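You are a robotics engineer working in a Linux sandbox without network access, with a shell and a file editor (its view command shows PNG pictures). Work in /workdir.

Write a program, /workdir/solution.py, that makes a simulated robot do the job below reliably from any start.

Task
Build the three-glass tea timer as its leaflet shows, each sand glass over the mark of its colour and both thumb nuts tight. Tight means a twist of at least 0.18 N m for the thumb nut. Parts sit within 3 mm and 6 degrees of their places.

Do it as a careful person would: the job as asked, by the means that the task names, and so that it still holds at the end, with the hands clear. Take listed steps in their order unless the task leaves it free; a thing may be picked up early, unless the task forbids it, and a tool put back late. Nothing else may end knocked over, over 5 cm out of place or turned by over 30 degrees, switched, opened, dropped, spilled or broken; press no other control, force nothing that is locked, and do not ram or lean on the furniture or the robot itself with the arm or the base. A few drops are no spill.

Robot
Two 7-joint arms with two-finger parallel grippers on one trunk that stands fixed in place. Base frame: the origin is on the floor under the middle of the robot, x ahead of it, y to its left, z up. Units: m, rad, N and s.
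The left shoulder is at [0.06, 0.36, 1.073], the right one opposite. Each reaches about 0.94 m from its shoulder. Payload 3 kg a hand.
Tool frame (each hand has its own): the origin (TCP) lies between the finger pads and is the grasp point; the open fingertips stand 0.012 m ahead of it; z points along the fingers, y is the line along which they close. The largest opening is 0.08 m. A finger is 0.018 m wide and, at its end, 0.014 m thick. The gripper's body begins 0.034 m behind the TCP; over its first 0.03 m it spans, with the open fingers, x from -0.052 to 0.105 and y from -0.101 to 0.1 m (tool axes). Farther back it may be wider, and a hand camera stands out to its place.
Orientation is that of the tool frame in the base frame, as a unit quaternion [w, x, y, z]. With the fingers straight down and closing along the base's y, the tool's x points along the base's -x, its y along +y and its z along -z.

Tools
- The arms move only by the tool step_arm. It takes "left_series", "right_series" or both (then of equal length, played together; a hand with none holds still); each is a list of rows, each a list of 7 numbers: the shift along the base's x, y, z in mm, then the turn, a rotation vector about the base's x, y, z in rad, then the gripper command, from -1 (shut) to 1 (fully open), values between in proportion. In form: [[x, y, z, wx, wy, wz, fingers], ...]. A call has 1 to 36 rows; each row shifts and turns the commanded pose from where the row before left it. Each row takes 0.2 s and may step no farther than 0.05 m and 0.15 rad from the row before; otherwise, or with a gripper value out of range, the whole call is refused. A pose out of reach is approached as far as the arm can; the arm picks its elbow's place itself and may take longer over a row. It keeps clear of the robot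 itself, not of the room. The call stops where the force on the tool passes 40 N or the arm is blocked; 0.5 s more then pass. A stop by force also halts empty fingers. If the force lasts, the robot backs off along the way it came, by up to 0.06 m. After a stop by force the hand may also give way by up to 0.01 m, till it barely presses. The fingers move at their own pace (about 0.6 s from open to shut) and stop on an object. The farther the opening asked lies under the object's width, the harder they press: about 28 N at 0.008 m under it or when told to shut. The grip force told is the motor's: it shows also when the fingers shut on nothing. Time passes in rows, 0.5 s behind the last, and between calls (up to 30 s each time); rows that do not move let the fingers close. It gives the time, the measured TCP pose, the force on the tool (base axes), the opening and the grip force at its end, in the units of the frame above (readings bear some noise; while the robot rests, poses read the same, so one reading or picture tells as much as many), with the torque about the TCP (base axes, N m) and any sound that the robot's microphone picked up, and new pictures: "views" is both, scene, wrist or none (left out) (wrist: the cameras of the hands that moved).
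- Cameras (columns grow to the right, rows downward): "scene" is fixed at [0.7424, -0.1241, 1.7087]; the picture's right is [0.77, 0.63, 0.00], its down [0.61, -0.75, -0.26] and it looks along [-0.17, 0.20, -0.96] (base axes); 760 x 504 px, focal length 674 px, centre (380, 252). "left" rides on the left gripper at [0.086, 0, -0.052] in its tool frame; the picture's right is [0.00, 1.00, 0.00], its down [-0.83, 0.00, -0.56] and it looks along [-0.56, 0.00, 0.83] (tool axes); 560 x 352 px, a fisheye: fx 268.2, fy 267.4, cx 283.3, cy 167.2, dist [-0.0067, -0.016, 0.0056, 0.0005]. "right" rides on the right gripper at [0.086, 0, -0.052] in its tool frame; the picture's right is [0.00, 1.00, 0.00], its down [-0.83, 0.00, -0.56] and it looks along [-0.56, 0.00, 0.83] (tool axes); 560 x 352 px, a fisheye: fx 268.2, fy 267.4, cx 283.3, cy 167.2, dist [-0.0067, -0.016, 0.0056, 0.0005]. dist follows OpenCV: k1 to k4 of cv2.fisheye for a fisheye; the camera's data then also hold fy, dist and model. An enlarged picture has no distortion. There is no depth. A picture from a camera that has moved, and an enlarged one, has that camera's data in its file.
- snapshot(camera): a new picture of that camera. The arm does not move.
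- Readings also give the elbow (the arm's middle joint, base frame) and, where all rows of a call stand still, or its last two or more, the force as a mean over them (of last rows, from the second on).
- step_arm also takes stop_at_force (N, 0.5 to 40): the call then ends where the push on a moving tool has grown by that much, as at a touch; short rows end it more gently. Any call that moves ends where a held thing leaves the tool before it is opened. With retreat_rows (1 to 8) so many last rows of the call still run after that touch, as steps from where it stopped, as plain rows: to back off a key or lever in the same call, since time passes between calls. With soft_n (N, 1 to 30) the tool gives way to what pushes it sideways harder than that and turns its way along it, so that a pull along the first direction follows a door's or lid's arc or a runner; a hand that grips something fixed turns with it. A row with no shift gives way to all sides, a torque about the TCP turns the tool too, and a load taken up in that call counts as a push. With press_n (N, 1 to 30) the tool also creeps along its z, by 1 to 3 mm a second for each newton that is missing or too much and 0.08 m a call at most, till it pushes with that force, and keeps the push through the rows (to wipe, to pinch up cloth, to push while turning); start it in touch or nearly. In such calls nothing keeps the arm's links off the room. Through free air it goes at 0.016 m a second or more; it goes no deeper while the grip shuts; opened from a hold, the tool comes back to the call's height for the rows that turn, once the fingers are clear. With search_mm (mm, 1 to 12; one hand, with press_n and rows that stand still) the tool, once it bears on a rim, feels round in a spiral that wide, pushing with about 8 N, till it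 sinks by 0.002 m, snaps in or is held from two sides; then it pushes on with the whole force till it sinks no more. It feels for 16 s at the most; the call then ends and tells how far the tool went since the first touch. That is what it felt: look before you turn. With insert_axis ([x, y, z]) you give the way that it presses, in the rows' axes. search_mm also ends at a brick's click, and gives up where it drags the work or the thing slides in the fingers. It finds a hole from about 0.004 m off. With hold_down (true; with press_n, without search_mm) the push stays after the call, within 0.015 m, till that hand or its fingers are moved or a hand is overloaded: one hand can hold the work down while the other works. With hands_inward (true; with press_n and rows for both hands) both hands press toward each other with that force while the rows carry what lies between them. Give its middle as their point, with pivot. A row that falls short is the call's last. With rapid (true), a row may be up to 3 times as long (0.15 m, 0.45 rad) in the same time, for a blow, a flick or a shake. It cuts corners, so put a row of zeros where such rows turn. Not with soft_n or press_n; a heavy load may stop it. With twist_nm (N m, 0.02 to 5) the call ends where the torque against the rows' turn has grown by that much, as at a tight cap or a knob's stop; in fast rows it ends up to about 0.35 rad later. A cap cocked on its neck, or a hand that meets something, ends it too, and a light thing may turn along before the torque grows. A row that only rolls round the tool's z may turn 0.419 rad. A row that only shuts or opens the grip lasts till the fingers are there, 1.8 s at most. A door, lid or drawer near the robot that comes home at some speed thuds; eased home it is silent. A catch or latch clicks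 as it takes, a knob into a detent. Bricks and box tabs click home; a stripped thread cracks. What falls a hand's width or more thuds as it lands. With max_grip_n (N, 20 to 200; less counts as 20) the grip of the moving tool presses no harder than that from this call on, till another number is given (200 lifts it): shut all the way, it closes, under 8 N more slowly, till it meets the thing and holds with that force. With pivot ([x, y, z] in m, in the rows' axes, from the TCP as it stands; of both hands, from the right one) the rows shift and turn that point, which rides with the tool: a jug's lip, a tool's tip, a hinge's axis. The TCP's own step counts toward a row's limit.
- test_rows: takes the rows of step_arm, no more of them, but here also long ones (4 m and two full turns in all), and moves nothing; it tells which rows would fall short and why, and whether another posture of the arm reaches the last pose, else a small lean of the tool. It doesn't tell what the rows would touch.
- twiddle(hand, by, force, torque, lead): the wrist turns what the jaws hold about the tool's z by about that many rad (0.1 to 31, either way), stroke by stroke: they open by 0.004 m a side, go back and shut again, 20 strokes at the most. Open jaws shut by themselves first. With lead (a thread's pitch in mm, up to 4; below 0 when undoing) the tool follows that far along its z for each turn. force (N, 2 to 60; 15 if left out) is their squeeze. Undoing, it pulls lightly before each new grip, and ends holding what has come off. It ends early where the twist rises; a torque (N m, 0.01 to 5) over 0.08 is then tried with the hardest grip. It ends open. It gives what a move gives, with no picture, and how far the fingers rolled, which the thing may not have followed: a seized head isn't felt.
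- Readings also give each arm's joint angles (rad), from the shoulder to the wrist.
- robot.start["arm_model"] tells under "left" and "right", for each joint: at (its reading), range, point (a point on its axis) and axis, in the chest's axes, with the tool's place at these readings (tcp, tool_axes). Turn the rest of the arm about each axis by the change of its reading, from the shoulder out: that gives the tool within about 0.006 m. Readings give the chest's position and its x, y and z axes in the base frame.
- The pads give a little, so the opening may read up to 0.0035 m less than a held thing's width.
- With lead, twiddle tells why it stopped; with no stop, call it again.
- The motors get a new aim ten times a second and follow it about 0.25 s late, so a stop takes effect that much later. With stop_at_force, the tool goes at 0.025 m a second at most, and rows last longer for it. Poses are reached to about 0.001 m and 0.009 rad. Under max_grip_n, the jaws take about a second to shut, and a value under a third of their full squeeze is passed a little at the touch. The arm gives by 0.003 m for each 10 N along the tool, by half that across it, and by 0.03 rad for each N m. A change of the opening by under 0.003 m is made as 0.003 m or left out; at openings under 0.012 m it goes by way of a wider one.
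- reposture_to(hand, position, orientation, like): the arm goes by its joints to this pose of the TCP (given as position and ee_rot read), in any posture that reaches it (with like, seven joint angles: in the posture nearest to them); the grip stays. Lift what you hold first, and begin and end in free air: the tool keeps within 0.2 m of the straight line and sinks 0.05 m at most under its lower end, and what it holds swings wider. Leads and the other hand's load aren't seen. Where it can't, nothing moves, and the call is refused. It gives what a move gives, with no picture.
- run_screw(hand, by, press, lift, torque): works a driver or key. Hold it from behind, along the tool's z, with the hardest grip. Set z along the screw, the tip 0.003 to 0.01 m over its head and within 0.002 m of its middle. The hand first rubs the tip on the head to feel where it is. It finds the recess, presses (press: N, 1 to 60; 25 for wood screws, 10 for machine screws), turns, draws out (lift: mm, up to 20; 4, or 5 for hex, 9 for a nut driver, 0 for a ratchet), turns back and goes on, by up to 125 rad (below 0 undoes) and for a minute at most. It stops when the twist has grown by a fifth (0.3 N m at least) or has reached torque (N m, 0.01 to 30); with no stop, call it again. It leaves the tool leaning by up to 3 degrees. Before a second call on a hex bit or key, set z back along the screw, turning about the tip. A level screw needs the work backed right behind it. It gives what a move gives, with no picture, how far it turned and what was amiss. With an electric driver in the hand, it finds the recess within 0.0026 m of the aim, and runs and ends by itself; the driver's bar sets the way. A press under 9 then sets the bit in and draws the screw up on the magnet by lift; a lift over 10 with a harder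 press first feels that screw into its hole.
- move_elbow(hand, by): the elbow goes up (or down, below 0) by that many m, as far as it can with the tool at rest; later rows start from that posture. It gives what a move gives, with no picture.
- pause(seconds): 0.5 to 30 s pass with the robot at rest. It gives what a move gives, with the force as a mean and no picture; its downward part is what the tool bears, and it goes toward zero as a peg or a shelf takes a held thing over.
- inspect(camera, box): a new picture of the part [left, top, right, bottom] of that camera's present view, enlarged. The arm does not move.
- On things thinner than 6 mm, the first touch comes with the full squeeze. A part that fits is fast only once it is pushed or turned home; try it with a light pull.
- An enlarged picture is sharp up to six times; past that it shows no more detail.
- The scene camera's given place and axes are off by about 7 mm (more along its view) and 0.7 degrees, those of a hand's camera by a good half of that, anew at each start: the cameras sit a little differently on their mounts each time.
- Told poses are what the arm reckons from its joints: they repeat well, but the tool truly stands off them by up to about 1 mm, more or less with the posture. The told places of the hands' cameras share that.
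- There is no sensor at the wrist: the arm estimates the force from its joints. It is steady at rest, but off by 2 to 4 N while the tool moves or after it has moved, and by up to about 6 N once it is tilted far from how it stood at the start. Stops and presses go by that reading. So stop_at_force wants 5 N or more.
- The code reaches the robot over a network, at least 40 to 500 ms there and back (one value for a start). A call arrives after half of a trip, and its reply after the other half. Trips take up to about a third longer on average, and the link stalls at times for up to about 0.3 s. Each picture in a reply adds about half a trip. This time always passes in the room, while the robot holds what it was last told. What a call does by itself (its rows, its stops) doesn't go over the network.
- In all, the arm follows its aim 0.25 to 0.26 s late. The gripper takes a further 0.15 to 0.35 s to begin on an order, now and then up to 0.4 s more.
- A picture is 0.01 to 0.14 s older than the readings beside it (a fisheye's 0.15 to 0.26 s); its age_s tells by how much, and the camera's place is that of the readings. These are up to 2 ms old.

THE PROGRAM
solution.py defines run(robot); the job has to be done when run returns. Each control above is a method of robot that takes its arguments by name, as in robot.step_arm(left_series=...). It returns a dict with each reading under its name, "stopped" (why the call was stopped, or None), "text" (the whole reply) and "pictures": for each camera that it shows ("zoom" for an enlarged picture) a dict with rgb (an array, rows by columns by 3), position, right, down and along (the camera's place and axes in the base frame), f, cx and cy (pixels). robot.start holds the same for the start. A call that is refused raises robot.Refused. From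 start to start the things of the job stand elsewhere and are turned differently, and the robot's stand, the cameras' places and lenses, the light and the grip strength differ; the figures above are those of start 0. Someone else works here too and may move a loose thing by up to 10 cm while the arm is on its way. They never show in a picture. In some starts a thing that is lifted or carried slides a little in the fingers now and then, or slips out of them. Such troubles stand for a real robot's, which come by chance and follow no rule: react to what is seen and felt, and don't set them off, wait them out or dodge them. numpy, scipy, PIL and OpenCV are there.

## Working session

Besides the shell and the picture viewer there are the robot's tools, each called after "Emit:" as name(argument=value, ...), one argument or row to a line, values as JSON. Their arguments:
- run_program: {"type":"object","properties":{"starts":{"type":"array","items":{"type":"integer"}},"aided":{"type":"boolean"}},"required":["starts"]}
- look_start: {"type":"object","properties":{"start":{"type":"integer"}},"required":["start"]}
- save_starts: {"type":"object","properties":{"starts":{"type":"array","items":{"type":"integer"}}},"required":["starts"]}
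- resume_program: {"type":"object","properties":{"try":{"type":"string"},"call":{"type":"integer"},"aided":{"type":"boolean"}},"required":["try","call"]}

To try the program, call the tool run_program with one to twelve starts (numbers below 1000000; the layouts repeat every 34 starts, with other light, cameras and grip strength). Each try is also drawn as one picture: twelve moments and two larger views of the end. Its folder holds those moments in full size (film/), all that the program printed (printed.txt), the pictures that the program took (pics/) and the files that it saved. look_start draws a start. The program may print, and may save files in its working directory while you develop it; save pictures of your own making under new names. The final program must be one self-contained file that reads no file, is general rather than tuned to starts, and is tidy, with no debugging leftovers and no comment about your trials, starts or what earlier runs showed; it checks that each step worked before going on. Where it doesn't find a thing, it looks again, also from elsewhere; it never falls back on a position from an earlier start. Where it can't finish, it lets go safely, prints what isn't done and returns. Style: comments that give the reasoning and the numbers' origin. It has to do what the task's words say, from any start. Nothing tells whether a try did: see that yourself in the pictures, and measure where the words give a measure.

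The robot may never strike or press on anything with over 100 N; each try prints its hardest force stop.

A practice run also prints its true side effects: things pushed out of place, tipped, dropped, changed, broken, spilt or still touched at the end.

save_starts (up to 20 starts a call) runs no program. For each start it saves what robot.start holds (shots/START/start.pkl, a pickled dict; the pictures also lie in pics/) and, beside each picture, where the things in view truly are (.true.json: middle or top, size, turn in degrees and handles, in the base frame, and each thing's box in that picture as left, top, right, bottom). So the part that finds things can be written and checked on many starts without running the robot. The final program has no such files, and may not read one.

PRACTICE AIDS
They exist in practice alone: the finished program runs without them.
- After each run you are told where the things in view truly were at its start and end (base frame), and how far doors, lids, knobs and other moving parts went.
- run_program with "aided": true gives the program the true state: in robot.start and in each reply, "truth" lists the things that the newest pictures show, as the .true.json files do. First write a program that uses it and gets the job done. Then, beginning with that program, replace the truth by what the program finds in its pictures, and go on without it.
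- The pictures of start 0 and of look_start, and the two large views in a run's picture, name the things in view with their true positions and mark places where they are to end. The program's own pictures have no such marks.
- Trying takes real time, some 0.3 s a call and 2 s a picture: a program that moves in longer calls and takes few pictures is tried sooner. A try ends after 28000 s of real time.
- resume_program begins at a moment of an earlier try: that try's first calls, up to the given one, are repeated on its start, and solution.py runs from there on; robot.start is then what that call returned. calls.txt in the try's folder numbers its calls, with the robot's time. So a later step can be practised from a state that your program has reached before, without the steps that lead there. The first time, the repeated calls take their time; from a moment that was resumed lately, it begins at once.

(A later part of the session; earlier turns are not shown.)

```bash
cd /workdir && for s in 4 27; do echo == $s; grep "turned_along \|mean_twist\|pull_tight\|PRINT\|start_nut\|heard" runs/016_start$s/log.txt | grep -v " fit[0-9]* turned" | sed 's/turned_along/ta/' | cut -c1-110 | head -60; done
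```

```text
== 4
[224 #111] PRINT Looking again: the colour marks could not be read.
[290 #137] PRINT Looking again: the colour marks could not be read.
[356 #161] PRINT Looking again: the left hand did not get where it should (out of reach).
[635 #320]    fit48 start_nut base 0.90 d [-4.8 -4.   3.2] r [-0.1  2.1 -3. ] err [-1.8 -0.8 -0.3] 0.2 tilt 2
[638 #321] start_nut (np.True_, [0.6186, 0.0777, 0.8694]) 
[655 #333] ta 2.9 of 270 z 0.8664 turned 270 
[673 #345] ta -0.2 of 270 z 0.8657 turned 537 
[691 #357] ta -0.6 of 270 z 0.8656 turned 807 
[708 #367] ta -0.2 of 270 z 0.8647 turned 1078 
[725 #379] ta -0.3 of 270 z 0.8645 turned 1348 
[743 #391] ta -0.0 of 181 z 0.8634 turned 1618 
[756 #400] ta -0.4 of 120 z 0.8638 turned 1799 
[762 #405] ta -0.7 of 80 z 0.8634 turned 1920 
[767 #410] ta 0.1 of 53 z 0.8632 turned 2001 
[783 #422] ta -0.0 of 40 z 0.8622 turned 2054 
[788 #427] ta -0.2 of 40 z 0.8616 turned 2094 
[794 #432] ta 0.2 of 40 z 0.8614 turned 2134 
[799 #437] ta 5.8 of 40 z 0.8611 turned 2174 
[804 #442] ta 21.3 of 40 z 0.8604 turned 2208 
[809 #445] ta 0.5 of 21 z 0.8603 turned 2227 
[852 #477] mean_twist -0.042 [-4.6, 2.3, 13.4] z 0.8611 
[885 #502] mean_twist 0.004 [0.8, -1.4, 11.0] z 0.8599 
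[889 #505] ta 19.7 of 25 z 0.8626 turned 2227 
[893 #508] ta 0.5 of 20 z 0.8631 turned 2227 
[893 #508] pull_tight 0.046 
[935 #540] mean_twist 0.043 [-4.8, 2.7, 12.3] z 0.8607 
[969 #565] mean_twist -0.001 [-0.7, -0.7, 10.3] z 0.8594 
[972 #568] ta 15.8 of 25 z 0.8632 turned 2227 
[977 #571] ta 0.2 of 16 z 0.8629 turned 2227 
[977 #571] pull_tight 0.043 
[980 #572] PRINT py", line 1502, in regrip
== 27
[430 #230] PRINT Looking again: the nut is not in the fingers.
[538 #277]    fit43 start_nut base 0.79 d [-4.9 -2.9  3.6] r [-1.5  2.3 -0.4] err [ 0.3 -0.1 -0.3] -0.7 tilt 3
[540 #278] start_nut (np.True_, [0.5058, 0.1247, 0.8692]) 
[556 #288] ta 0.6 of 270 z 0.8677 turned 270 
[576 #300] ta 0.4 of 270 z 0.867 turned 539 
[595 #312] ta 0.4 of 270 z 0.8657 turned 809 
[614 #324] ta 0.4 of 270 z 0.8643 turned 1078 
[630 #333] ta 0.2 of 270 z 0.8637 turned 1348 
[649 #345] ta 0.5 of 181 z 0.8645 turned 1618 
[666 #357] ta 1.2 of 121 z 0.8643 turned 1798 
[672 #362] ta 0.0 of 81 z 0.8639 turned 1918 
[680 #367] ta 0.3 of 54 z 0.8643 turned 1998 
[697 #379] ta 0.2 of 40 z 0.8634 turned 2052 
[703 #384] ta -0.1 of 40 z 0.8632 turned 2092 
[709 #389] ta 0.1 of 40 z 0.863 turned 2132 
[716 #394] ta 1.2 of 40 z 0.8632 turned 2172 
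[721 #399] ta 36.9 of 40 z 0.8631 turned 2211 
[728 #402] ta -0.2 of 37 z 0.8633 turned 2214 
[775 #434] mean_twist 0.058 [0.9, -0.6, -1.0] z 0.8602 
[810 #459] mean_twist 0.140 [0.6, 0.0, -0.5] z 0.8602 
[819 #464] PRINT Looking again: the timer is not where it was.
[888 #488] ta 0.0 of 0 z 0.8937 turned 2214 
[903 #500] ta 10.6 of 15 z 0.8642 turned 2214 
[907 #503] ta 3.4 of 11 z 0.8642 turned 2218 
[948 #532] mean_twist 0.063 [-2.8, -1.9, 23.9] z 0.8641 
[984 #557] mean_twist 0.147 [1.2, 0.8, 24.2] z 0.864 
[987 #560] ta 3.4 of 25 z 0.8641 turned 2218 
[991 #563] ta 0.7 of 3 z 0.8643 turned 2218 
[991 #563] pull_tight 0.084 
[1035 #595] mean_twist 0.126 [-1.7, -1.7, 17.6] z 0.8604 
[1071 #620] mean_twist 0.008 [2.6, -0.9, 17.6] z 0.8606 
[1075 #623] ta 24.8 of 25 z 0.8641 turned 2218 
[1080 #626] ta -0.5 of 25 z 0.8637 turned 2218 
[1080 #626] pull_tight 0.118 cpu 3
[1126 #658] mean_twist -0.144 [-4.1, -1.5, 25.8] z 0.8638 
[1162 #683] mean_twist -0.035 [0.7, 3.5, 25.3] z 0.864 
[1165 #686] ta 2.0 of 25 z 0.8643 turned 2218 
[1165 #686] pull_tight 0.109 
[1210 #718] mean_twist -0.135 [-4.0, -2.0, 25.2] z 0.8645 
[1245 #743] mean_twist 0.174 [1.4, -0.2, 24.4] z 0.864 
[1248 #746] ta 2.4 of 25 z 0.8642 turned 2218 
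[1248 #746] pull_tight 0.309 
[1317 #779]    fit86 start_nut base 0.78 d [-0.   0.3 -0.4] r [0.  0.2 0.1] err [-1.1  0.9 -0.4] -0.3
[1317 #779] start_nut (np.False_, [0.4757, 0.0089, 0.8779]) 
[1358 #799]    fit90 start_nut base 0.78 d [ 0.3  0.1 -0.2] r [0.  0.1 0. ] err [-1.2  1.  -0.4] -0.3
[1358 #799] start_nut (np.False_, [0.4756, 0.009, 0.8776]) 
[1399 #819]    fit94 start_nut base 0.76 d [-0.1 -0.2 -0.5] r [0.  0.2 0.1] err [-1.3  1.1 -0.4] -0.2
[1399 #819] start_nut (np.False_, [0.4745, 0.0084, 0.878]) 
[1437 #837]    fit98 start_nut base 0.77 d [-0.1 -0.1 -0.6] r [0.  0.2 0. ] err [-1.4  0.9 -0.5] -0.3
[1437 #837] start_nut (np.False_, [0.4774, 0.0104, 0.876]) 
[1478 #857]    fit102 start_nut base 0.77 d [-0.1  0.1 -0.4] r [0.  0.2 0. ] err [-1.1  1.1 -0.5] -0.3
[1478 #857] start_nut (np.False_, [0.4776, 0.0078, 0.8804]) 
[1519 #877]    fit106 start_nut base 0.75 d [ 0.3 -0.  -0.4] r [0.  0.2 0.1] err [-1.2  0.9 -0.4] -0.3
[1519 #877] start_nut (np.False_, [0.4756, 0.0102, 0.8798]) 
[1560 #897]    fit110 start_nut base 0.75 d [ 0.2 -0.1 -0.6] r [0.  0.1 0. ] err [-1.4  1.1 -0.7] -0.3
[1560 #897] start_nut (np.False_, [0.4743, 0.0071, 0.8803]) 
[1601 #917]    fit114 start_nut base 0.78 d [-0.   0.2 -0.4] r [0.  0.1 0. ] err [-1.   0.9 -0.4] -0.3
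[1601 #917] start_nut (np.False_, [0.4785, 0.0106, 0.88]) 
[1627 #925] PRINT Looking again: the left hand did not get where it should (stopped in row 3 (left hand): the 
[1732 #973]    fit119 start_nut base 0.84 d [-0.1 -0.4  0.4] r [-0.1 -0.2  0.6] err [0.8 0.4 0. ] -0.6
```

```bash
cd /workdir && ls runs; sed -n 55,98p dev/t2.py; ls runs/016_start1 | grep -v "^fit" | head -30; sed -n 440,446p runs/016_start1/calls.txt | cut -c1-300
```

```text
003_start1
004_start0
005_start0
006_start8
007_start8
008_start8
009_start8
010_start8
011_start1
011_start14
011_start16
011_start26
012_start2
012_start27
012_start8
013_start2
013_start36
013_start70
014_start2
014_start70
015_start34
015_start37
015_start41
015_start46
015_start52
015_start56
015_start57
015_start62
015_start66
015_start67
016_start0
016_start1
016_start27
016_start4
    R.move(Pose(np.array([0.5, 0.137, 0.98]), 60)); upd(robot.snapshot(camera='right'))
    t = max(T['thumb nut'], key=lambda t: t['centre'][1])
    p = np.array(t['centre']); p[2] = 0.7445
    c, u, yaw = base()
    pick(Pose(p, 60), 0.05, 0.027); upd(robot.snapshot(camera='right'))
    c, u, yaw = base()
    q = c + 0.064 * u; own = heading(q - R.shoulder); y = own + 170
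    def st(tag):
        upd(robot.snapshot(camera='right')); r = R.readings
        n = max(T['thumb nut'], key=lambda t: t['centre'][2]); B = T['timer base'][0]
        print(tag, r['t'], R.position, round(heading([R.orientation[1,1], -R.orientation[0,1]]),1), 'F', R['wrist_force'], 'M', R['moment'], R['width'], R['grip_force'], 'nut', n['centre'][2], n['yaw'], 'base', B['yaw'], B['tilt'], 'rel', round(wrap(n['yaw'] - B['yaw'])), (r['stopped'] or '')[:60], r.get('sound', ''), flush=True)
        return n, B
    R.move(Pose(q + up(0.98), y)); fine(Pose(q + up(0.876), y)); lower(0.02); st('down')
    R.move(Pose(np.array([q[0], q[1], R.position[2]]), y))
    def regrip(z):
        R.set_opening(0.036)
        R.move(Pose(q + up(z + 0.001), y), turn=20); R.move(Pose(q + up(z), y)); R.call('pause', seconds=0.5)
        R.set_opening(0); return st('regrip')
    for k in range(6):
        a = R.aim
        R.move(a.shifted(up(-0.001)))
        R.move(Pose(a.p + up(-0.00175), a.yaw - 270), turn=20); n, B = st('stroke')
        R.move(R.aim.shifted(up(0.001)))
        regrip(0.869 - 0.00075 * (k + 1))
    for j in range(4): R.call('pause', seconds=0.5); st('pause')
    rel = None; still = 0
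    for k in range(4):
        R.move(R.aim.shifted(up(-0.004)), step=0.001); st('pressed')
        for j in range(26):
            R.move(Pose(R.aim.p + up(-0.001 / 36), R.aim.yaw - 10), turn=5); n, B = st('turn')
            r = wrap(n['yaw'] - B['yaw'])
            still += rel is not None and abs(wrap(r - rel)) < 5; rel = r
            if still >= 2: break
        if still >= 2: break
        R.move(R.aim.shifted(up(0.004))); regrip(0.864)
    R.move(R.aim.shifted(up(0.004))); regrip(0.864)
    for depth in (0.004, 0.004, 0.004):
        R.move(R.aim.shifted(up(-depth)), step=0.001); st('pressed')
        for j in range(10):
            R.move(Pose(R.aim.p, R.aim.yaw - 4), turn=2); st('tight')
    for j in range(10):
        R.move(Pose(R.aim.p, R.aim.yaw + 4), turn=2); st('undo')
    R.move(R.aim.shifted(up(0.012)));R.set_opening(0.05); R.move(R.aim.at_height(0.98))
    for i in range(40): print('.' * 60)
calls.txt
film
film.png
log.txt
map1.png
map2.png
map3.png
map4.png
map5.png
map6.png
map7.png
map8.png
map9.png
pics
printed.txt
solution.py
survey1.pkl
survey1_0.jpg
survey1_1.jpg
survey1_2.jpg
survey1_3.jpg
survey1_4.jpg
survey1_5.jpg
survey2.pkl
survey2_0.jpg
survey2_1.jpg
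survey2_2.jpg
survey2_3.jpg
survey2_4.jpg
survey2_5.jpg
440 651.1 s step_arm
441 652.7 s step_arm
442 653.8 s pause
443 654.9 s pause
444 655.9 s pause
445 657.0 s pause
446 658.1 s pause
```

```bash
cd /workdir && grep -n "stop\|> \|PRINT" runs/016_start27/log.txt | awk '/^[0-9]*:\[(42|43|15[89]|16[0-3])/' | cut -c1-190; echo; grep -v "find \|settle" runs/016_start4/log.txt | awk '/^\[(2[0-9][0-9]|3[0-9][0-9]) /' | cut -c1-170
```

```text
122:[428 #229] > fit_in 
123:[430 #230]    stop right [0.6421, 0.066, 0.9008] [0.6, -0.1, -0.9] stopped in row 5 (right hand): the held thing left the tool; the comma
124:[430 #230] PRINT Looking again: the nut is not in the fingers.
353:[1586 #910]    stop right [0.4836, 0.0102, 0.8741] [-1.1, -0.2, 1.3] stopped in row 6 (right hand): the force on the tool changed by as muc
354:[1589 #912]    stop right [0.4833, 0.0099, 0.8742] [-1.2, 0.9, 0.2] stopped in row 3 (right hand): the force on the tool changed by as muc
358:[1604 #918] > put_down 
359:[1607 #919]    stop left [0.4928, 0.3211, 1.1964] [-0.5, -1.5, -0.1] stopped in row 3 (left hand): the arm was blocked (forearm on somethin
361:[1619 #923] > pick left nut [ 0.572  -0.036   0.7301] -> Seat(kind='nut', x=0.064, colour='') tilt 0 yaw -68>50 off (0, 0) cost 0.5
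362:[1627 #925]    stop left [0.4953, 0.3192, 1.19] [-1.4, 0.3, 0.7] stopped in row 3 (left hand): the arm was blocked; the commanded pose 
363:[1627 #925] PRINT Looking again: the left hand did not get where it should (stopped in row 3 (left hand): the arm was blocked; the commanded pose is now the measured one).
364:[1630 #926]    stop left [0.4905, 0.3221, 1.186] [-0.9, -0.5, -1.2] stopped in row 3 (left hand): the arm was blocked (forearm on somethin

[202 #100] lower 0.1050 missing 0.0000 at [0.6179, 0.0798, 0.833] F [-1.9, 0.2, 2.1] 
[206 #104]    fit11 see_timer base 0.94 d [ 0.1 -0.3 -0.2] r [0.  0.  0.4] err [-0.6  1.9 -0.2] 0.6
[206 #104]    fit12 leave_seated pillar 0.86 d [-0.3 -0.2  0.1] r [ 0.   0.3 -0. ] err [-0.3  1.  -0.1]
[212 #107]    fit13 see_timer base 0.95 d [0.2 0.7 0.8] r [0.  0.  0.1] err [-0.4  2.5  0.6] 0.7
[224 #111]    fit14 see_timer base 0.83 d [-0.8 -2.8 -0.5] r [ 0.   0.  -0.2] err [-1.2 -0.3  0.1] 0.5
[224 #111] PRINT Looking again: the colour marks could not be read.
[257 #130] base_move none 
[278 #133]    fit15 see_timer base 0.93 d [1.  1.6 0.6] r [0.  0.  0.9] err [-0.4  2.4  0.4] 0.8
[290 #137]    fit16 see_timer base 0.86 d [-1.  -2.6 -0.3] r [ 0.   0.  -0.3] err [-1.4 -0.1  0.1] 0.5
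[290 #137] PRINT Looking again: the colour marks could not be read.
[320 #156] base_move none 
[345 #159]    fit17 see_timer base 0.92 d [ 1.2 -0.3  0.6] r [0.  0.  0.2] err [-0.7  2.3  0.4] 0.7
[356 #161] PRINT Looking again: the left hand did not get where it should (out of reach).
[388 #180] base_move none 
```

```bash
cd /workdir; ls; ls dev tmp; wc -l dev/*.py; cat build.sh; cat dev/a_head.py; cat dev/b_arm.py
```

```text
__pycache__
build.sh
dev
last.sh
mont.py
pics
runs
shots
solution.py
start0
tab.py
tab2.py
tmp
dev:
a_head.py
b_arm.py
c_parts.py
d_bench.py
e1.py
e2.py
e3.py
e4.py
e5.py
e_see.py
f_find.py
g_plan.py
h_job.py
lib0.py
off.py
t1.py
t2.py
t3.py
truthlib.py
z_dev.py

tmp:
a.png
b.png
c1.py
c2.py
c3.py
c4.py
c5.py
c6.py
cal34.pkl
cal37.pkl
cal41.pkl
cal46.pkl
cal52.pkl
cal56.pkl
cal57.pkl
cal62.pkl
cal66.pkl
cal67.pkl
d1.py
d2.py
m1.png
o1.txt
o2.txt
p1.py
p2.py
p3.py
t3.py
v1.py
v2.py
    72 dev/a_head.py
   241 dev/b_arm.py
   151 dev/c_parts.py
   103 dev/d_bench.py
    26 dev/e1.py
    25 dev/e2.py
    50 dev/e3.py
    10 dev/e4.py
    40 dev/e5.py
   302 dev/e_see.py
   172 dev/f_find.py
   202 dev/g_plan.py
   400 dev/h_job.py
    59 dev/lib0.py
    62 dev/off.py
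    75 dev/t1.py
    98 dev/t2.py
    40 dev/t3.py
     7 dev/truthlib.py
    94 dev/z_dev.py
  2229 total
#!/bin/bash
cd /workdir/dev; cat a_head.py b_arm.py c_parts.py d_bench.py e_see.py f_find.py g_plan.py h_job.py > ../solution.py
[ "$1" = final ] || cat z_dev.py >> ../solution.py
python3 -m py_compile ../solution.py && wc -l ../solution.py
"""Builds the three-glass tea timer: pillars, sand glasses, top bar, thumb nuts.

Only the hand cameras are used. A survey from above finds the parts roughly; each hand
then calibrates its camera on the timer's base. Every part is measured closely before it
is grasped, again in the fingers just before it is fitted, and once more after it is let
go. Hand poses are picked for reach and for clearance from everything that was seen.

Lengths are in m, angles in degrees unless a name says otherwise.
"""
import functools
import itertools
from dataclasses import dataclass, field, replace

import cv2
import numpy as np
from scipy.spatial import ConvexHull, cKDTree
from scipy.spatial.transform import Rotation

# ---------------------------------------------------------------------------- the kit
# Sizes measured on the parts in enlarged pictures. Heights count from a part's underside.
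BASE_SIZE, BAR_SIZE, WOOD_CHAMFER = (0.160, 0.054, 0.018), (0.160, 0.040, 0.010), 0.0009
ROD_X, ROD_R, ROD_TOP, THREAD_LENGTH = 0.064, 0.003, 0.126, 0.010
POCKET_X, POCKET_R, POCKET_FLOOR = 0.032, 0.014, 0.011
BAR_HOLES = [(-ROD_X, 0.0036), (-POCKET_X, 0.0065), (0.0, 0.0065), (POCKET_X, 0.0065), (ROD_X, 0.0036)]
PILLAR_R, PILLAR_H, BORE_R = 0.00745, 0.090, 0.0035
GLASS_R, GLASS_H, NUB_R = 0.012, 0.105, 0.005
GLASS_CAPS, GLASS_SHOULDER = (0.014, 0.073), 0.096      # clear between its coloured caps; a nub stands on the shoulder
NUT_R, NUT_H, NUT_COLLAR = 0.0131, 0.016, 0.0027
NUT_PITCH = 0.001
COLOURS = ("green", "yellow", "red")
# How high its holder keeps a part off the table, and the holders' length, width and height.
HOLDER_LIFT = {"pillar": 0.012, "glass": 0.005, "bar": 0.016, "nut": 0.0, "base": 0.0}
HOLDER_SIZE = {"pillar": (0.12, 0.05, 0.012), "glass": (0.18, 0.05, 0.016), "bar": (0.11, 0.05, 0.016)}
PEG_X, PEG_TOP = 0.035, 0.034
# The leaflet's face: width, and how far back and up its top edge lies from its foot.
LEAFLET = (0.42, 0.14, 0.265)

UP = np.array([0.0, 0.0, 1.0])


class Failed(Exception):
    """The job cannot be finished."""


class Lost(Exception):
    """Something is not where it should be, so the table has to be looked over again."""


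def up(height):
    return UP * height


def turn_z(yaw):
    c, s = np.cos(np.radians(yaw)), np.sin(np.radians(yaw))
    return np.array([[c, -s, 0.0], [s, c, 0.0], [0.0, 0.0, 1.0]])


def unit(v):
    return v / np.linalg.norm(v, axis=-1, keepdims=True)


def heading(v):
    return np.degrees(np.arctan2(v[1], v[0]))


def wrap(angle, period=360.0):
    return (angle + period / 2) % period - period / 2


def flat_distance(a, b):
    return float(np.hypot(*(np.asarray(a)[:2] - np.asarray(b)[:2])))


# ---------------------------------------------------------------------------- the arms
@dataclass(frozen=True)
class Pose:
    """A hand pose. Yaw is the way that its camera looks; tilt swings the fingers from
    straight down toward that way, about the line along which they close."""
    p: np.ndarray
    yaw: float = 0.0
    tilt: float = 0.0

    def R(self):
        c, s = np.cos(np.radians(self.tilt)), np.sin(np.radians(self.tilt))
        return turn_z(self.yaw) @ np.array([[-c, 0.0, s], [0.0, 1.0, 0.0], [-s, 0.0, -c]])

    def shifted(self, by):
        return replace(self, p=self.p + by)

    def at_height(self, z):
        return replace(self, p=np.array([self.p[0], self.p[1], z]))

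    def toward(self, other, share):
        return Pose(self.p + share * (other.p - self.p), self.yaw + share * (other.yaw - self.yaw),
                    self.tilt + share * (other.tilt - self.tilt))

    def steps_to(self, other, length, angle):
        turn = abs(other.yaw - self.yaw) + abs(other.tilt - self.tilt)
        count = int(np.ceil(max(np.linalg.norm(other.p - self.p) / length, turn / angle, 1)))
        return [self.toward(other, (i + 1) / count) for i in range(count)]


# Link lengths, from robot.start["arm_model"]: shoulder to elbow, elbow to wrist, and the
# wrist's place behind and beside the tool's axis.
UPPER_ARM, FOREARM, WRIST_BACK, WRIST_SIDE = 0.3266, 0.3928, 0.207, 0.088
FULL_STRETCH = 0.716     # 3 mm short of a straight arm
LEAST_STRETCH = 0.28     # the elbow joint's other limit
EASY_STRETCH = 0.68      # beyond this the elbow swings fast and the force reading gets poor
# The hand as boxes in tool axes (low corner, high corner): body, counterweight, camera, its strut.
HAND_BOXES = np.array([
    [[-0.033, -0.103, -0.150], [0.033, 0.103, -0.034]],
    [[-0.053, -0.020, -0.090], [-0.030, 0.020, -0.034]],
    [[0.065, -0.018, -0.080], [0.106, 0.018, -0.034]],
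    [[0.030, -0.012, -0.110], [0.090, 0.012, -0.050]]])
FINGERTIP, FINGER_WIDTH, FINGER_DEPTH = 0.012, 0.018, 0.017
# The shut fingertips as the camera sees them, measured in enlarged pictures: a black pad
# between grey carriers. Half widths of both, and the z of their near and far ends.
PAD_HALF, CARRIER_HALF, PAD_ENDS = 0.00835, 0.0131, (-0.0055, 0.0098)
# The camera's place and its right, down and along in tool axes, as its pictures tell them.
CAMERA_AT = np.array([0.0864, 0.0, -0.052])
CAMERA_AXES = np.array([[0.0, 1.0, 0.0], [-0.8268, 0.0, -0.5625], [-0.5625, 0.0, 0.8268]])


def box_distance(points, low, high):
    beyond = np.maximum(np.maximum(low - points, points - high), 0)
    return np.sqrt(np.einsum("...i,...i", beyond, beyond))


def segment_distance(points, a, b):
    share = np.clip((points - a) @ (b - a) / ((b - a) @ (b - a)), 0, 1)
    return np.linalg.norm(points - a - share[:, None] * (b - a), axis=1)


class Arm:
    """One arm: its moves, its readings, and a model of what it reaches and would touch."""

    def __init__(self, robot, name):
        self.robot, self.name = robot, name
        self.readings = dict(robot.start)
        self.shoulder = np.add(robot.start["chest position"], robot.start["arm_model"][name]["point"][0])
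        # The last joint turns 119 degrees one way from the arm's own direction and 209 the
        # other, mirrored between the arms; 14 are kept in hand.
        self.yaw_range = (-105.0, 195.0) if name == "right" else (-195.0, 105.0)
        self.fingers = 1.0
        self.load = None                    # the part that it holds, in tool axes
        self.aim = Pose(np.zeros(3))
        self.camera_error = np.zeros(6)
        self.reading_error = np.zeros(3)    # pictures tell the hand's place with more digits
        self.lens = robot.start["pictures"][name]
        self.table_colour = None
        self.take_measured_as_aim()

    def __getitem__(self, reading):
        return self.readings[f"{self.name}_{reading}"]

    @property
    def position(self):
        return self["position"] + self.reading_error

    @property
    def orientation(self):
        return Rotation.from_quat(np.roll(self["ee_rot"], -1)).as_matrix()

    @property
    def held(self):
        return self.load.carried_by(self.position, self.orientation)

    def pose_for(self, target, yaw):
        """The pose, at about that yaw, in which the load stands upright at the target."""
        axis = self.load.R[:, 2]
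        pose = Pose(np.zeros(3), yaw, np.degrees(np.arctan2(-axis[0], -axis[2])))
        if target.kind in ("bar", "base"):
            pose = replace(pose, yaw=yaw + wrap(target.yaw - heading(pose.R @ self.load.R[:, 0]), 180))
        return pose.shifted(target.p - pose.R @ self.load.p)

    def take_measured_as_aim(self):
        R = self.orientation
        yaw = heading([R[1, 1], -R[0, 1]])
        self.aim = Pose(self.position, self.aim.yaw + wrap(yaw - self.aim.yaw),
                        np.degrees(np.arctan2(-R[2, 0], -R[2, 2])))
        self.aim_R = R

    def call(self, control, **arguments):
        reply = getattr(self.robot, control)(**arguments)
        self.readings.update(reply)
        return reply

    def rows_through(self, poses):
        rows, p, R = [], self.aim.p, self.aim_R
        for pose in poses:
            turn = Rotation.from_matrix(pose.R @ R.T).as_rotvec()
            rows.append([float(v) for v in (*(1000 * (pose.p - p)), *turn, self.fingers)])
            p, R = pose.p, pose.R
        return rows

    def move(self, *goals, step=0.04, turn=7.5, **options):
        """Go through the goals in straight lines. Gives why it stopped early, or None."""
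        poses, start = [], self.aim
        for goal in goals:
            poses += start.steps_to(goal, step, turn)
            start = goal
        for first in range(0, len(poses), 36):
            part = poses[first:first + 36]
            reply = self.call("step_arm", **{f"{self.name}_series": self.rows_through(part)}, **options)
            if reply["stopped"]:
                # Rows are relative, so the aim has to follow what the stop did to it: a touch
                # leaves it on the row's line, any other stop puts it where the tool is.
                path = [self.aim] + part
                near = int(np.argmin([np.linalg.norm(q.p - self.position) for q in path]))
                if "row's line" in reply["stopped"]:
                    along = unit(path[max(near, 1)].p - path[max(near, 1) - 1].p + up(1e-9))
                    self.aim = path[near].shifted(along * (along @ (self.position - path[near].p)))
                    self.aim_R = self.aim.R
                else:
                    self.aim = path[near]
                    self.take_measured_as_aim()
                return reply["stopped"]
            self.aim, self.aim_R = part[-1], part[-1].R
        return None

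    def fly(self, goal):
        """Straight up to the goal's height, then across: for goals high above everything."""
        start = self.aim.at_height(max(goal.p[2], self.aim.p[2]))
        self.move(*(self.within_reach(pose) for pose in (start, *start.steps_to(goal, 0.04, 7.5))), step=0.045)

    def settle(self, pose, point=np.zeros(3)):
        """Bring a point of the tool to its place in the pose: friction in the joints leaves
        a plain move up to 1 mm off."""
        self.take_measured_as_aim()
        self.move(pose, step=0.01)
        for _ in range(3):
            miss = pose.p + pose.R @ point - self.position - self.orientation @ point
            if not 0.0003 < np.linalg.norm(miss) < 0.003:
                break
            self.move(self.aim.shifted(miss))

    def lower(self, depth, step=0.005):
        """Go down by so much, or to a touch. Gives how much is missing. The force reading jumps
        now and then, so a touch counts only once it comes twice at the same height."""
        goal, floor, touch = self.aim.shifted(up(-depth)), self.position[2] - depth, np.inf
        while self.move(goal, step=step, stop_at_force=6):
            if touch - self.position[2] < 0.0015:
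                return max(self.position[2] - floor, 0.0)
            touch = self.position[2]
            self.move(self.aim.shifted(up(0.003)))
        return 0.0

    def ask_opening(self, width):
        """The fingers go there during the next move."""
        self.fingers = float(np.clip(width / 0.04 - 1, -1, 1))

    def set_opening(self, width):
        self.ask_opening(width)
        self.call("step_arm", **{f"{self.name}_series": [[0.0] * 6 + [self.fingers]]})

    def holds(self, width):
        """The pads give by up to 3.5 mm, and a slipping grip reads next to no force."""
        return -0.0045 < self["width"] - width < 0.003 and self["grip_force"] > 8

    def yaws_for(self, p, yaw, period=360.0):
        """Those of yaw + k * period that the wrist can take at p."""
        own = heading(p - self.shoulder)
        options = own + wrap(yaw - own, period) + period * np.arange(-360 // period, 360 // period + 1)
        return [y for y in options if self.yaw_range[0] <= y - own <= self.yaw_range[1]]

    def joints(self, pose):
        """Elbow and wrist for a pose, with the elbow up in the arm's upright plane."""
        axis = pose.R[:, 2]
        flange, elbow = pose.p - WRIST_BACK * axis - self.shoulder, np.zeros(3)
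        for _ in range(3):
            side = flange - elbow - ((flange - elbow) @ axis) * axis
            wrist = flange - WRIST_SIDE / (side @ side) ** 0.5 * side
            span = (wrist @ wrist) ** 0.5
            ahead = min((span ** 2 + UPPER_ARM ** 2 - FOREARM ** 2) / (2 * span), UPPER_ARM)
            rise = UP - wrist[2] * wrist / span ** 2
            elbow = ahead / span * wrist + ((UPPER_ARM ** 2 - ahead ** 2) / (rise @ rise)) ** 0.5 * rise
        return self.shoulder + elbow, self.shoulder + wrist

    def stretch(self, pose):
        return float(np.linalg.norm(self.joints(pose)[1] - self.shoulder))

    def within_reach(self, pose):
        """The pose, drawn toward the shoulder as far as it has to be."""
        inward = unit((self.shoulder - pose.p) * [1, 1, 0])
        while self.stretch(pose) > FULL_STRETCH:
            pose = pose.shifted(0.003 * inward)
        return pose

    def clearance(self, pose, opening, balls):
        """Least gap between hand and forearm and the balls (rows of x, y, z, radius)."""
        height, away = balls[:, 2] - pose.p[2], np.hypot(*(balls[:, :2] - pose.p[:2]).T)
        balls = balls[height > np.where(away < 0.17, -0.08, 0.2 * away - 0.02)]     # the others are out of the question
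        if not len(balls):
            return np.inf
        elbow, wrist = self.joints(pose)
        points = balls[:, :3]
        local = (points - pose.p) @ pose.R
        mirrored = np.c_[local[:, 0], np.abs(local[:, 1]), local[:, 2]]
        half = opening / 2
        behind = pose.p - pose.R[:, 2] * 0.16
        gaps = [box_distance(local[None], HAND_BOXES[:, :1], HAND_BOXES[:, 1:]).min(axis=0),
                box_distance(mirrored, [-0.009, half, -0.01], [0.009, half + 0.014, FINGERTIP]),
                box_distance(mirrored, [-0.011, half + 0.008, -0.04], [0.011, half + 0.028, -0.012]),
                segment_distance(points, behind, behind - pose.R[:, 2] * 0.1) - 0.052,
                segment_distance(points, wrist, elbow) - 0.085]
        return float((np.min(gaps, axis=0) - balls[:, 3]).min())

    def lowest_point(self, pose):
        """Height of the lowest corner of the hand's body."""
        down = pose.R[2]
        return pose.p[2] + np.minimum(HAND_BOXES[:, 0] * down, HAND_BOXES[:, 1] * down).sum(axis=1).min()
```

```bash
cd /workdir; cat dev/c_parts.py dev/d_bench.py
```

```text
# ---------------------------------------------------------------------------- the parts
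def ring(radius, z, x=0.0, count=40):
    a = np.linspace(0, 2 * np.pi, count, endpoint=False)
    return np.c_[x + radius * np.cos(a), radius * np.sin(a), np.full(count, z)]


def cylinder(radius, low, high, chamfer, x=0.0):
    return np.vstack([ring(radius - chamfer, low, x), ring(radius, low + chamfer, x),
                      ring(radius, high - chamfer, x), ring(radius - chamfer, high, x)])


def block(low, high, chamfer=0.0):
    corners = np.array(list(itertools.product(*zip(low, high))), float)
    inward = np.sign(corners.mean(axis=0) - corners) * chamfer
    return np.vstack([corners + inward * keep for keep in 1 - np.eye(3)])


def slab(size, chamfer):
    return block((-size[0] / 2, -size[1] / 2, 0), (size[0] / 2, size[1] / 2, size[2]), chamfer)


class Solid:
    """A convex piece of a part. Its outline in a picture is the hull of its corners. Its
    stuff tells which colour lies inside that outline. A flat one, such as a hole's rim, hides nothing."""

    def __init__(self, corners, stuff):
        self.corners, self.stuff = corners, stuff
        self.middle = corners.mean(axis=0)
        self.radius = np.linalg.norm(corners - self.middle, axis=1).max()
        self.size = np.sort(np.ptp(corners, axis=0))[1]
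        flat = np.ptp(corners, axis=0).min() == 0
        self.planes = None if flat else np.unique(ConvexHull(corners).equations.round(7), axis=0)

    def surface(self):
        """Points on the solid, some 6 mm apart (more on large ones), with its corners among them."""
        step = max(0.006, self.size / 30)
        points = [self.corners]
        for a, b, c in self.corners[ConvexHull(self.corners).simplices] if self.planes is not None else ():
            count = int(np.linalg.norm([b - a, c - a, c - b], axis=1).max() / step) + 2
            shares = np.array([(i, j) for i in range(count + 1) for j in range(count + 1 - i)]) / count
            points.append(a + shares @ [b - a, c - a])
        points = np.vstack(points)
        return points[np.unique((points / step).round(), axis=0, return_index=True)[1]]

    def outside(self, points):
        """About how far the points lie outside the solid (own axes), below zero inside."""
        return (points @ self.planes[:, :3].T + self.planes[:, 3]).max(axis=-1)

    def hides(self, eye, points):
        """Which of the points lie behind or inside the solid, seen from the eye (own axes)."""
        hidden = np.linalg.norm(np.cross(unit(points - eye), self.middle - eye), axis=1) < self.radius + 0.001
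        if not hidden.any():
            return hidden
        normals, offsets = self.planes[:, :3], self.planes[:, 3]
        outside = normals @ eye + offsets - 0.0005      # grown a little: edges right beside it are unsafe too
        rate = (points[hidden] - eye) @ normals.T
        share = -outside / np.where(np.abs(rate) < 1e-12, 1e-12, rate)
        enters = np.where(rate < 0, share, 0.0).max(axis=1)
        leaves = np.where(rate >= 0, share, 1.0).min(axis=1)
        hidden[hidden] = enters < np.minimum(leaves, 1.0)
        return hidden


@functools.lru_cache(maxsize=None)
def solids_of(kind, colour=""):
    if kind == "base":
        solids = [Solid(slab(BASE_SIZE, WOOD_CHAMFER), "walnut")]
        solids += [Solid(ring(POCKET_R, BASE_SIZE[2], k * POCKET_X), "hole") for k in (-1, 0, 1)]
        for x in (-ROD_X, ROD_X):
            solids += [Solid(cylinder(ROD_R, BASE_SIZE[2], ROD_TOP - THREAD_LENGTH, 0.0, x), "mirror"),
                       Solid(cylinder(ROD_R, ROD_TOP - THREAD_LENGTH, ROD_TOP, 0.0008, x), "steel")]
        return solids
    if kind == "bar":
        return [Solid(slab(BAR_SIZE, WOOD_CHAMFER), "walnut")] + [
            Solid(ring(radius, BAR_SIZE[2] - 0.001, x), "hole") for x, radius in BAR_HOLES]
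    if kind == "pillar":
        return [Solid(cylinder(PILLAR_R, 0.0, PILLAR_H, 0.0006), "brass"),
                Solid(ring(BORE_R, PILLAR_H), "hole")]
    if kind == "glass":
        return [Solid(cylinder(GLASS_R, 0.0, GLASS_CAPS[0], 0.001), colour),
                Solid(cylinder(GLASS_R - 0.001, GLASS_CAPS[0], GLASS_CAPS[1], 0.0), "mirror"),
                Solid(cylinder(GLASS_R, GLASS_CAPS[1], GLASS_SHOULDER, 0.0014), colour),
                Solid(cylinder(NUB_R, GLASS_SHOULDER, GLASS_H, 0.0012), colour)]
    if kind == "nut":
        return [Solid(cylinder(NUT_R, NUT_COLLAR, NUT_H, 0.0006), "brass")]
    if kind == "leaflet":
        width, back, height = LEAFLET
        return [Solid(np.array([(x, y, z) for x in (-width / 2, width / 2) for y, z in ((0, 0), (back, height), (back, height - 0.004))]), "paper")]
    if kind.endswith("holder"):
        pegs = [Solid(cylinder(ROD_R, 0.0, PEG_TOP, 0.0, x), "mirror") for x in (-PEG_X, PEG_X) if kind == "pillar holder"]
        return [Solid(slab(HOLDER_SIZE[kind.split()[0]], 0.0), "mirror"), *pegs]
    if kind == "pads":
        strips = [(-PAD_HALF, PAD_HALF, "black"), (PAD_HALF, CARRIER_HALF, "grey"), (-CARRIER_HALF, -PAD_HALF, "grey")]
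        return [Solid(np.array([(FINGER_WIDTH / 2, y, z) for y in (a, b) for z in PAD_ENDS]), stuff) for a, b, stuff in strips]
    return [Solid(block((0, 0, 0), (FINGER_WIDTH, FINGER_DEPTH, 0.05)), "mirror")]


@dataclass(eq=False)
class Part:
    kind: str
    p: np.ndarray                   # the middle of its underside
    R: np.ndarray = field(default_factory=lambda: np.eye(3))
    colour: str = ""

    @property
    def name(self):
        return f"{self.colour} {self.kind}".strip()

    @property
    def yaw(self):
        return heading(self.R[:, 0])

    @property
    def lean(self):
        return np.degrees(np.arccos(np.clip(self.R[2, 2], -1, 1)))

    @property
    def solids(self):
        return solids_of(self.kind, self.colour)

    def point(self, x=0.0, y=0.0, z=0.0):
        return self.p + self.R @ [x, y, z]

    def seen_from(self, p, R):
        """The part in the axes of a frame."""
        return replace(self, p=(self.p - p) @ R, R=R.T @ self.R)

    def carried_by(self, p, R):
        """A part that is given in the axes of a frame, in the room's."""
        return replace(self, p=p + R @ self.p, R=R @ self.R)

    def corners(self):
        return self.p + np.vstack([solid.corners for solid in self.solids]) @ self.R.T

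    def surface(self):
        return self.p + np.vstack([solid.surface for solid in self.solids]) @ self.R.T

    def runs_into(self, other):
        points = (self.surface() - other.p) @ other.R
        gaps = np.min([solid.outside(points) for solid in other.solids if solid.planes is not None], axis=0)
        return np.mean(gaps < 0.001) > 0.1

    def hides(self, eye, points, but=None):
        hidden = np.zeros(len(points), bool)
        for solid in self.solids:
            if solid is not but and solid.planes is not None:
                hidden |= solid.hides((eye - self.p) @ self.R, (points - self.p) @ self.R)
        return hidden


# ---------------------------------------------------------------------------- the bench
@dataclass(frozen=True)
class Handling:
    """How one kind of part is held and fitted."""
    width: float        # between the pads
    opening: float      # 8 to 12 mm a side to spare, yet slim enough to pass its neighbours
    tip: float          # how far above its underside the fingertips come
    look: float         # from how far above the grasp it is measured; it is lifted as far
    entry: float = 0.0  # how far above the base's underside it first meets its seat,
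    rest: float = 0.0   # and where it ends


BAR_TOP = BASE_SIZE[2] + PILLAR_H + BAR_SIZE[2]
HANDLING = {
    "base": Handling(2 * ROD_R, 0.030, 0.110, 0.05),        # by a rod, just above a fitted pillar
    "pillar": Handling(2 * PILLAR_R, 0.035, 0.070, 0.05, ROD_TOP, BASE_SIZE[2]),
    "glass": Handling(2 * GLASS_R, 0.040, 0.079, 0.05, BASE_SIZE[2], POCKET_FLOOR),      # by its upper cap
    "bar": Handling(BAR_SIZE[1], 0.058, -0.005, 0.09, ROD_TOP, BAR_TOP - BAR_SIZE[2]),
    "nut": Handling(2 * NUT_R, 0.042, 0.0035, 0.05, ROD_TOP, BAR_TOP)}
HOVER = ROD_TOP + 0.015     # a held part's underside waits here; a slide in the fingers is less than that
CELL = 0.003
# The part of the room that the arms can get at, as a grid of x and y.
GRID = np.stack(np.meshgrid(0.2 + CELL * np.arange(300), -0.6 + CELL * np.arange(400), indexing="ij"), axis=-1)


@dataclass(frozen=True)
class Seat:
    """A part's place in the timer: x counts along the base, from its middle."""
    kind: str
    x: float
    colour: str = ""

    @property
    def name(self):
        return f"{self.colour} {self.kind}".strip()


def as_balls(points, radius=0.0):
    return np.c_[points, np.full(len(points), radius)]


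@dataclass(frozen=True, eq=False)
class Bench:
    """What is known to be on the table."""
    table: float                # its height
    on_table: np.ndarray        # its cells of the grid
    base: Part
    marks: tuple = ()           # their colours along the base, once read
    filled: tuple = ()          # seats
    loose: tuple = ()
    fixtures: tuple = ()        # holders and leaflets
    clutter: np.ndarray = field(default_factory=lambda: np.zeros((0, 3)))       # points on all else

    def empty_seats(self):
        """In the leaflet's order."""
        glasses = [Seat("glass", k * POCKET_X, colour) for k, colour in zip((-1, 0, 1), self.marks or COLOURS)]
        seats = [Seat("pillar", -ROD_X), Seat("pillar", ROD_X), *glasses, Seat("bar", 0.0), Seat("nut", -ROD_X), Seat("nut", ROD_X)]
        return [seat for seat in seats if seat not in self.filled]

    def next_seats(self):
        empty = self.empty_seats()
        return [seat for seat in empty if seat.name == empty[0].name]

    def on(self, seat, height=None):
        """The part as it sits in the seat, or at that height over it."""
        height = HANDLING[seat.kind].rest if height is None else height
        return Part(seat.kind, self.base.point(seat.x, 0, height), self.base.R, seat.colour)

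    def timer(self):
        return [self.base] + [self.on(seat) for seat in self.filled] if self.base else []

    @property
    def things(self):
        return [*self.timer, *self.loose, *self.fixtures]

    def without(self, part):
        if part.kind == "base":
            return replace(self, base=None)
        return replace(self, loose=tuple(other for other in self.loose if other is not part))

    def plus(self, part, seat=None):
        if part.kind == "base":
            return replace(self, base=part)
        return replace(self, filled=(*self.filled, seat)) if seat else replace(self, loose=(*self.loose, part))

    def balls(self):
        """All that a hand could touch, grown by how far off the survey may have it."""
        return np.vstack([as_balls(self.clutter, 0.01), *(as_balls(part.surface(), 0.005 if part.kind == "leaflet" else 0.002) for part in self.things)])

    def room(self):
        """For each cell of the grid, how far off the nearest thing or the table's rim is."""
        free = self.on_table.copy()
        cells = np.clip(((self.balls[:, :2] - GRID[0, 0]) / CELL).round().astype(int), 0, np.subtract(free.shape, 1))
        free[cells[:, 0], cells[:, 1]] = 0
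        return CELL * cv2.distanceTransform(free, cv2.DIST_L2, 5)

    def room_at(self, points):
        return sample(self.room, (points[..., 1::-1] - GRID[0, 0, ::-1]) / CELL)
```

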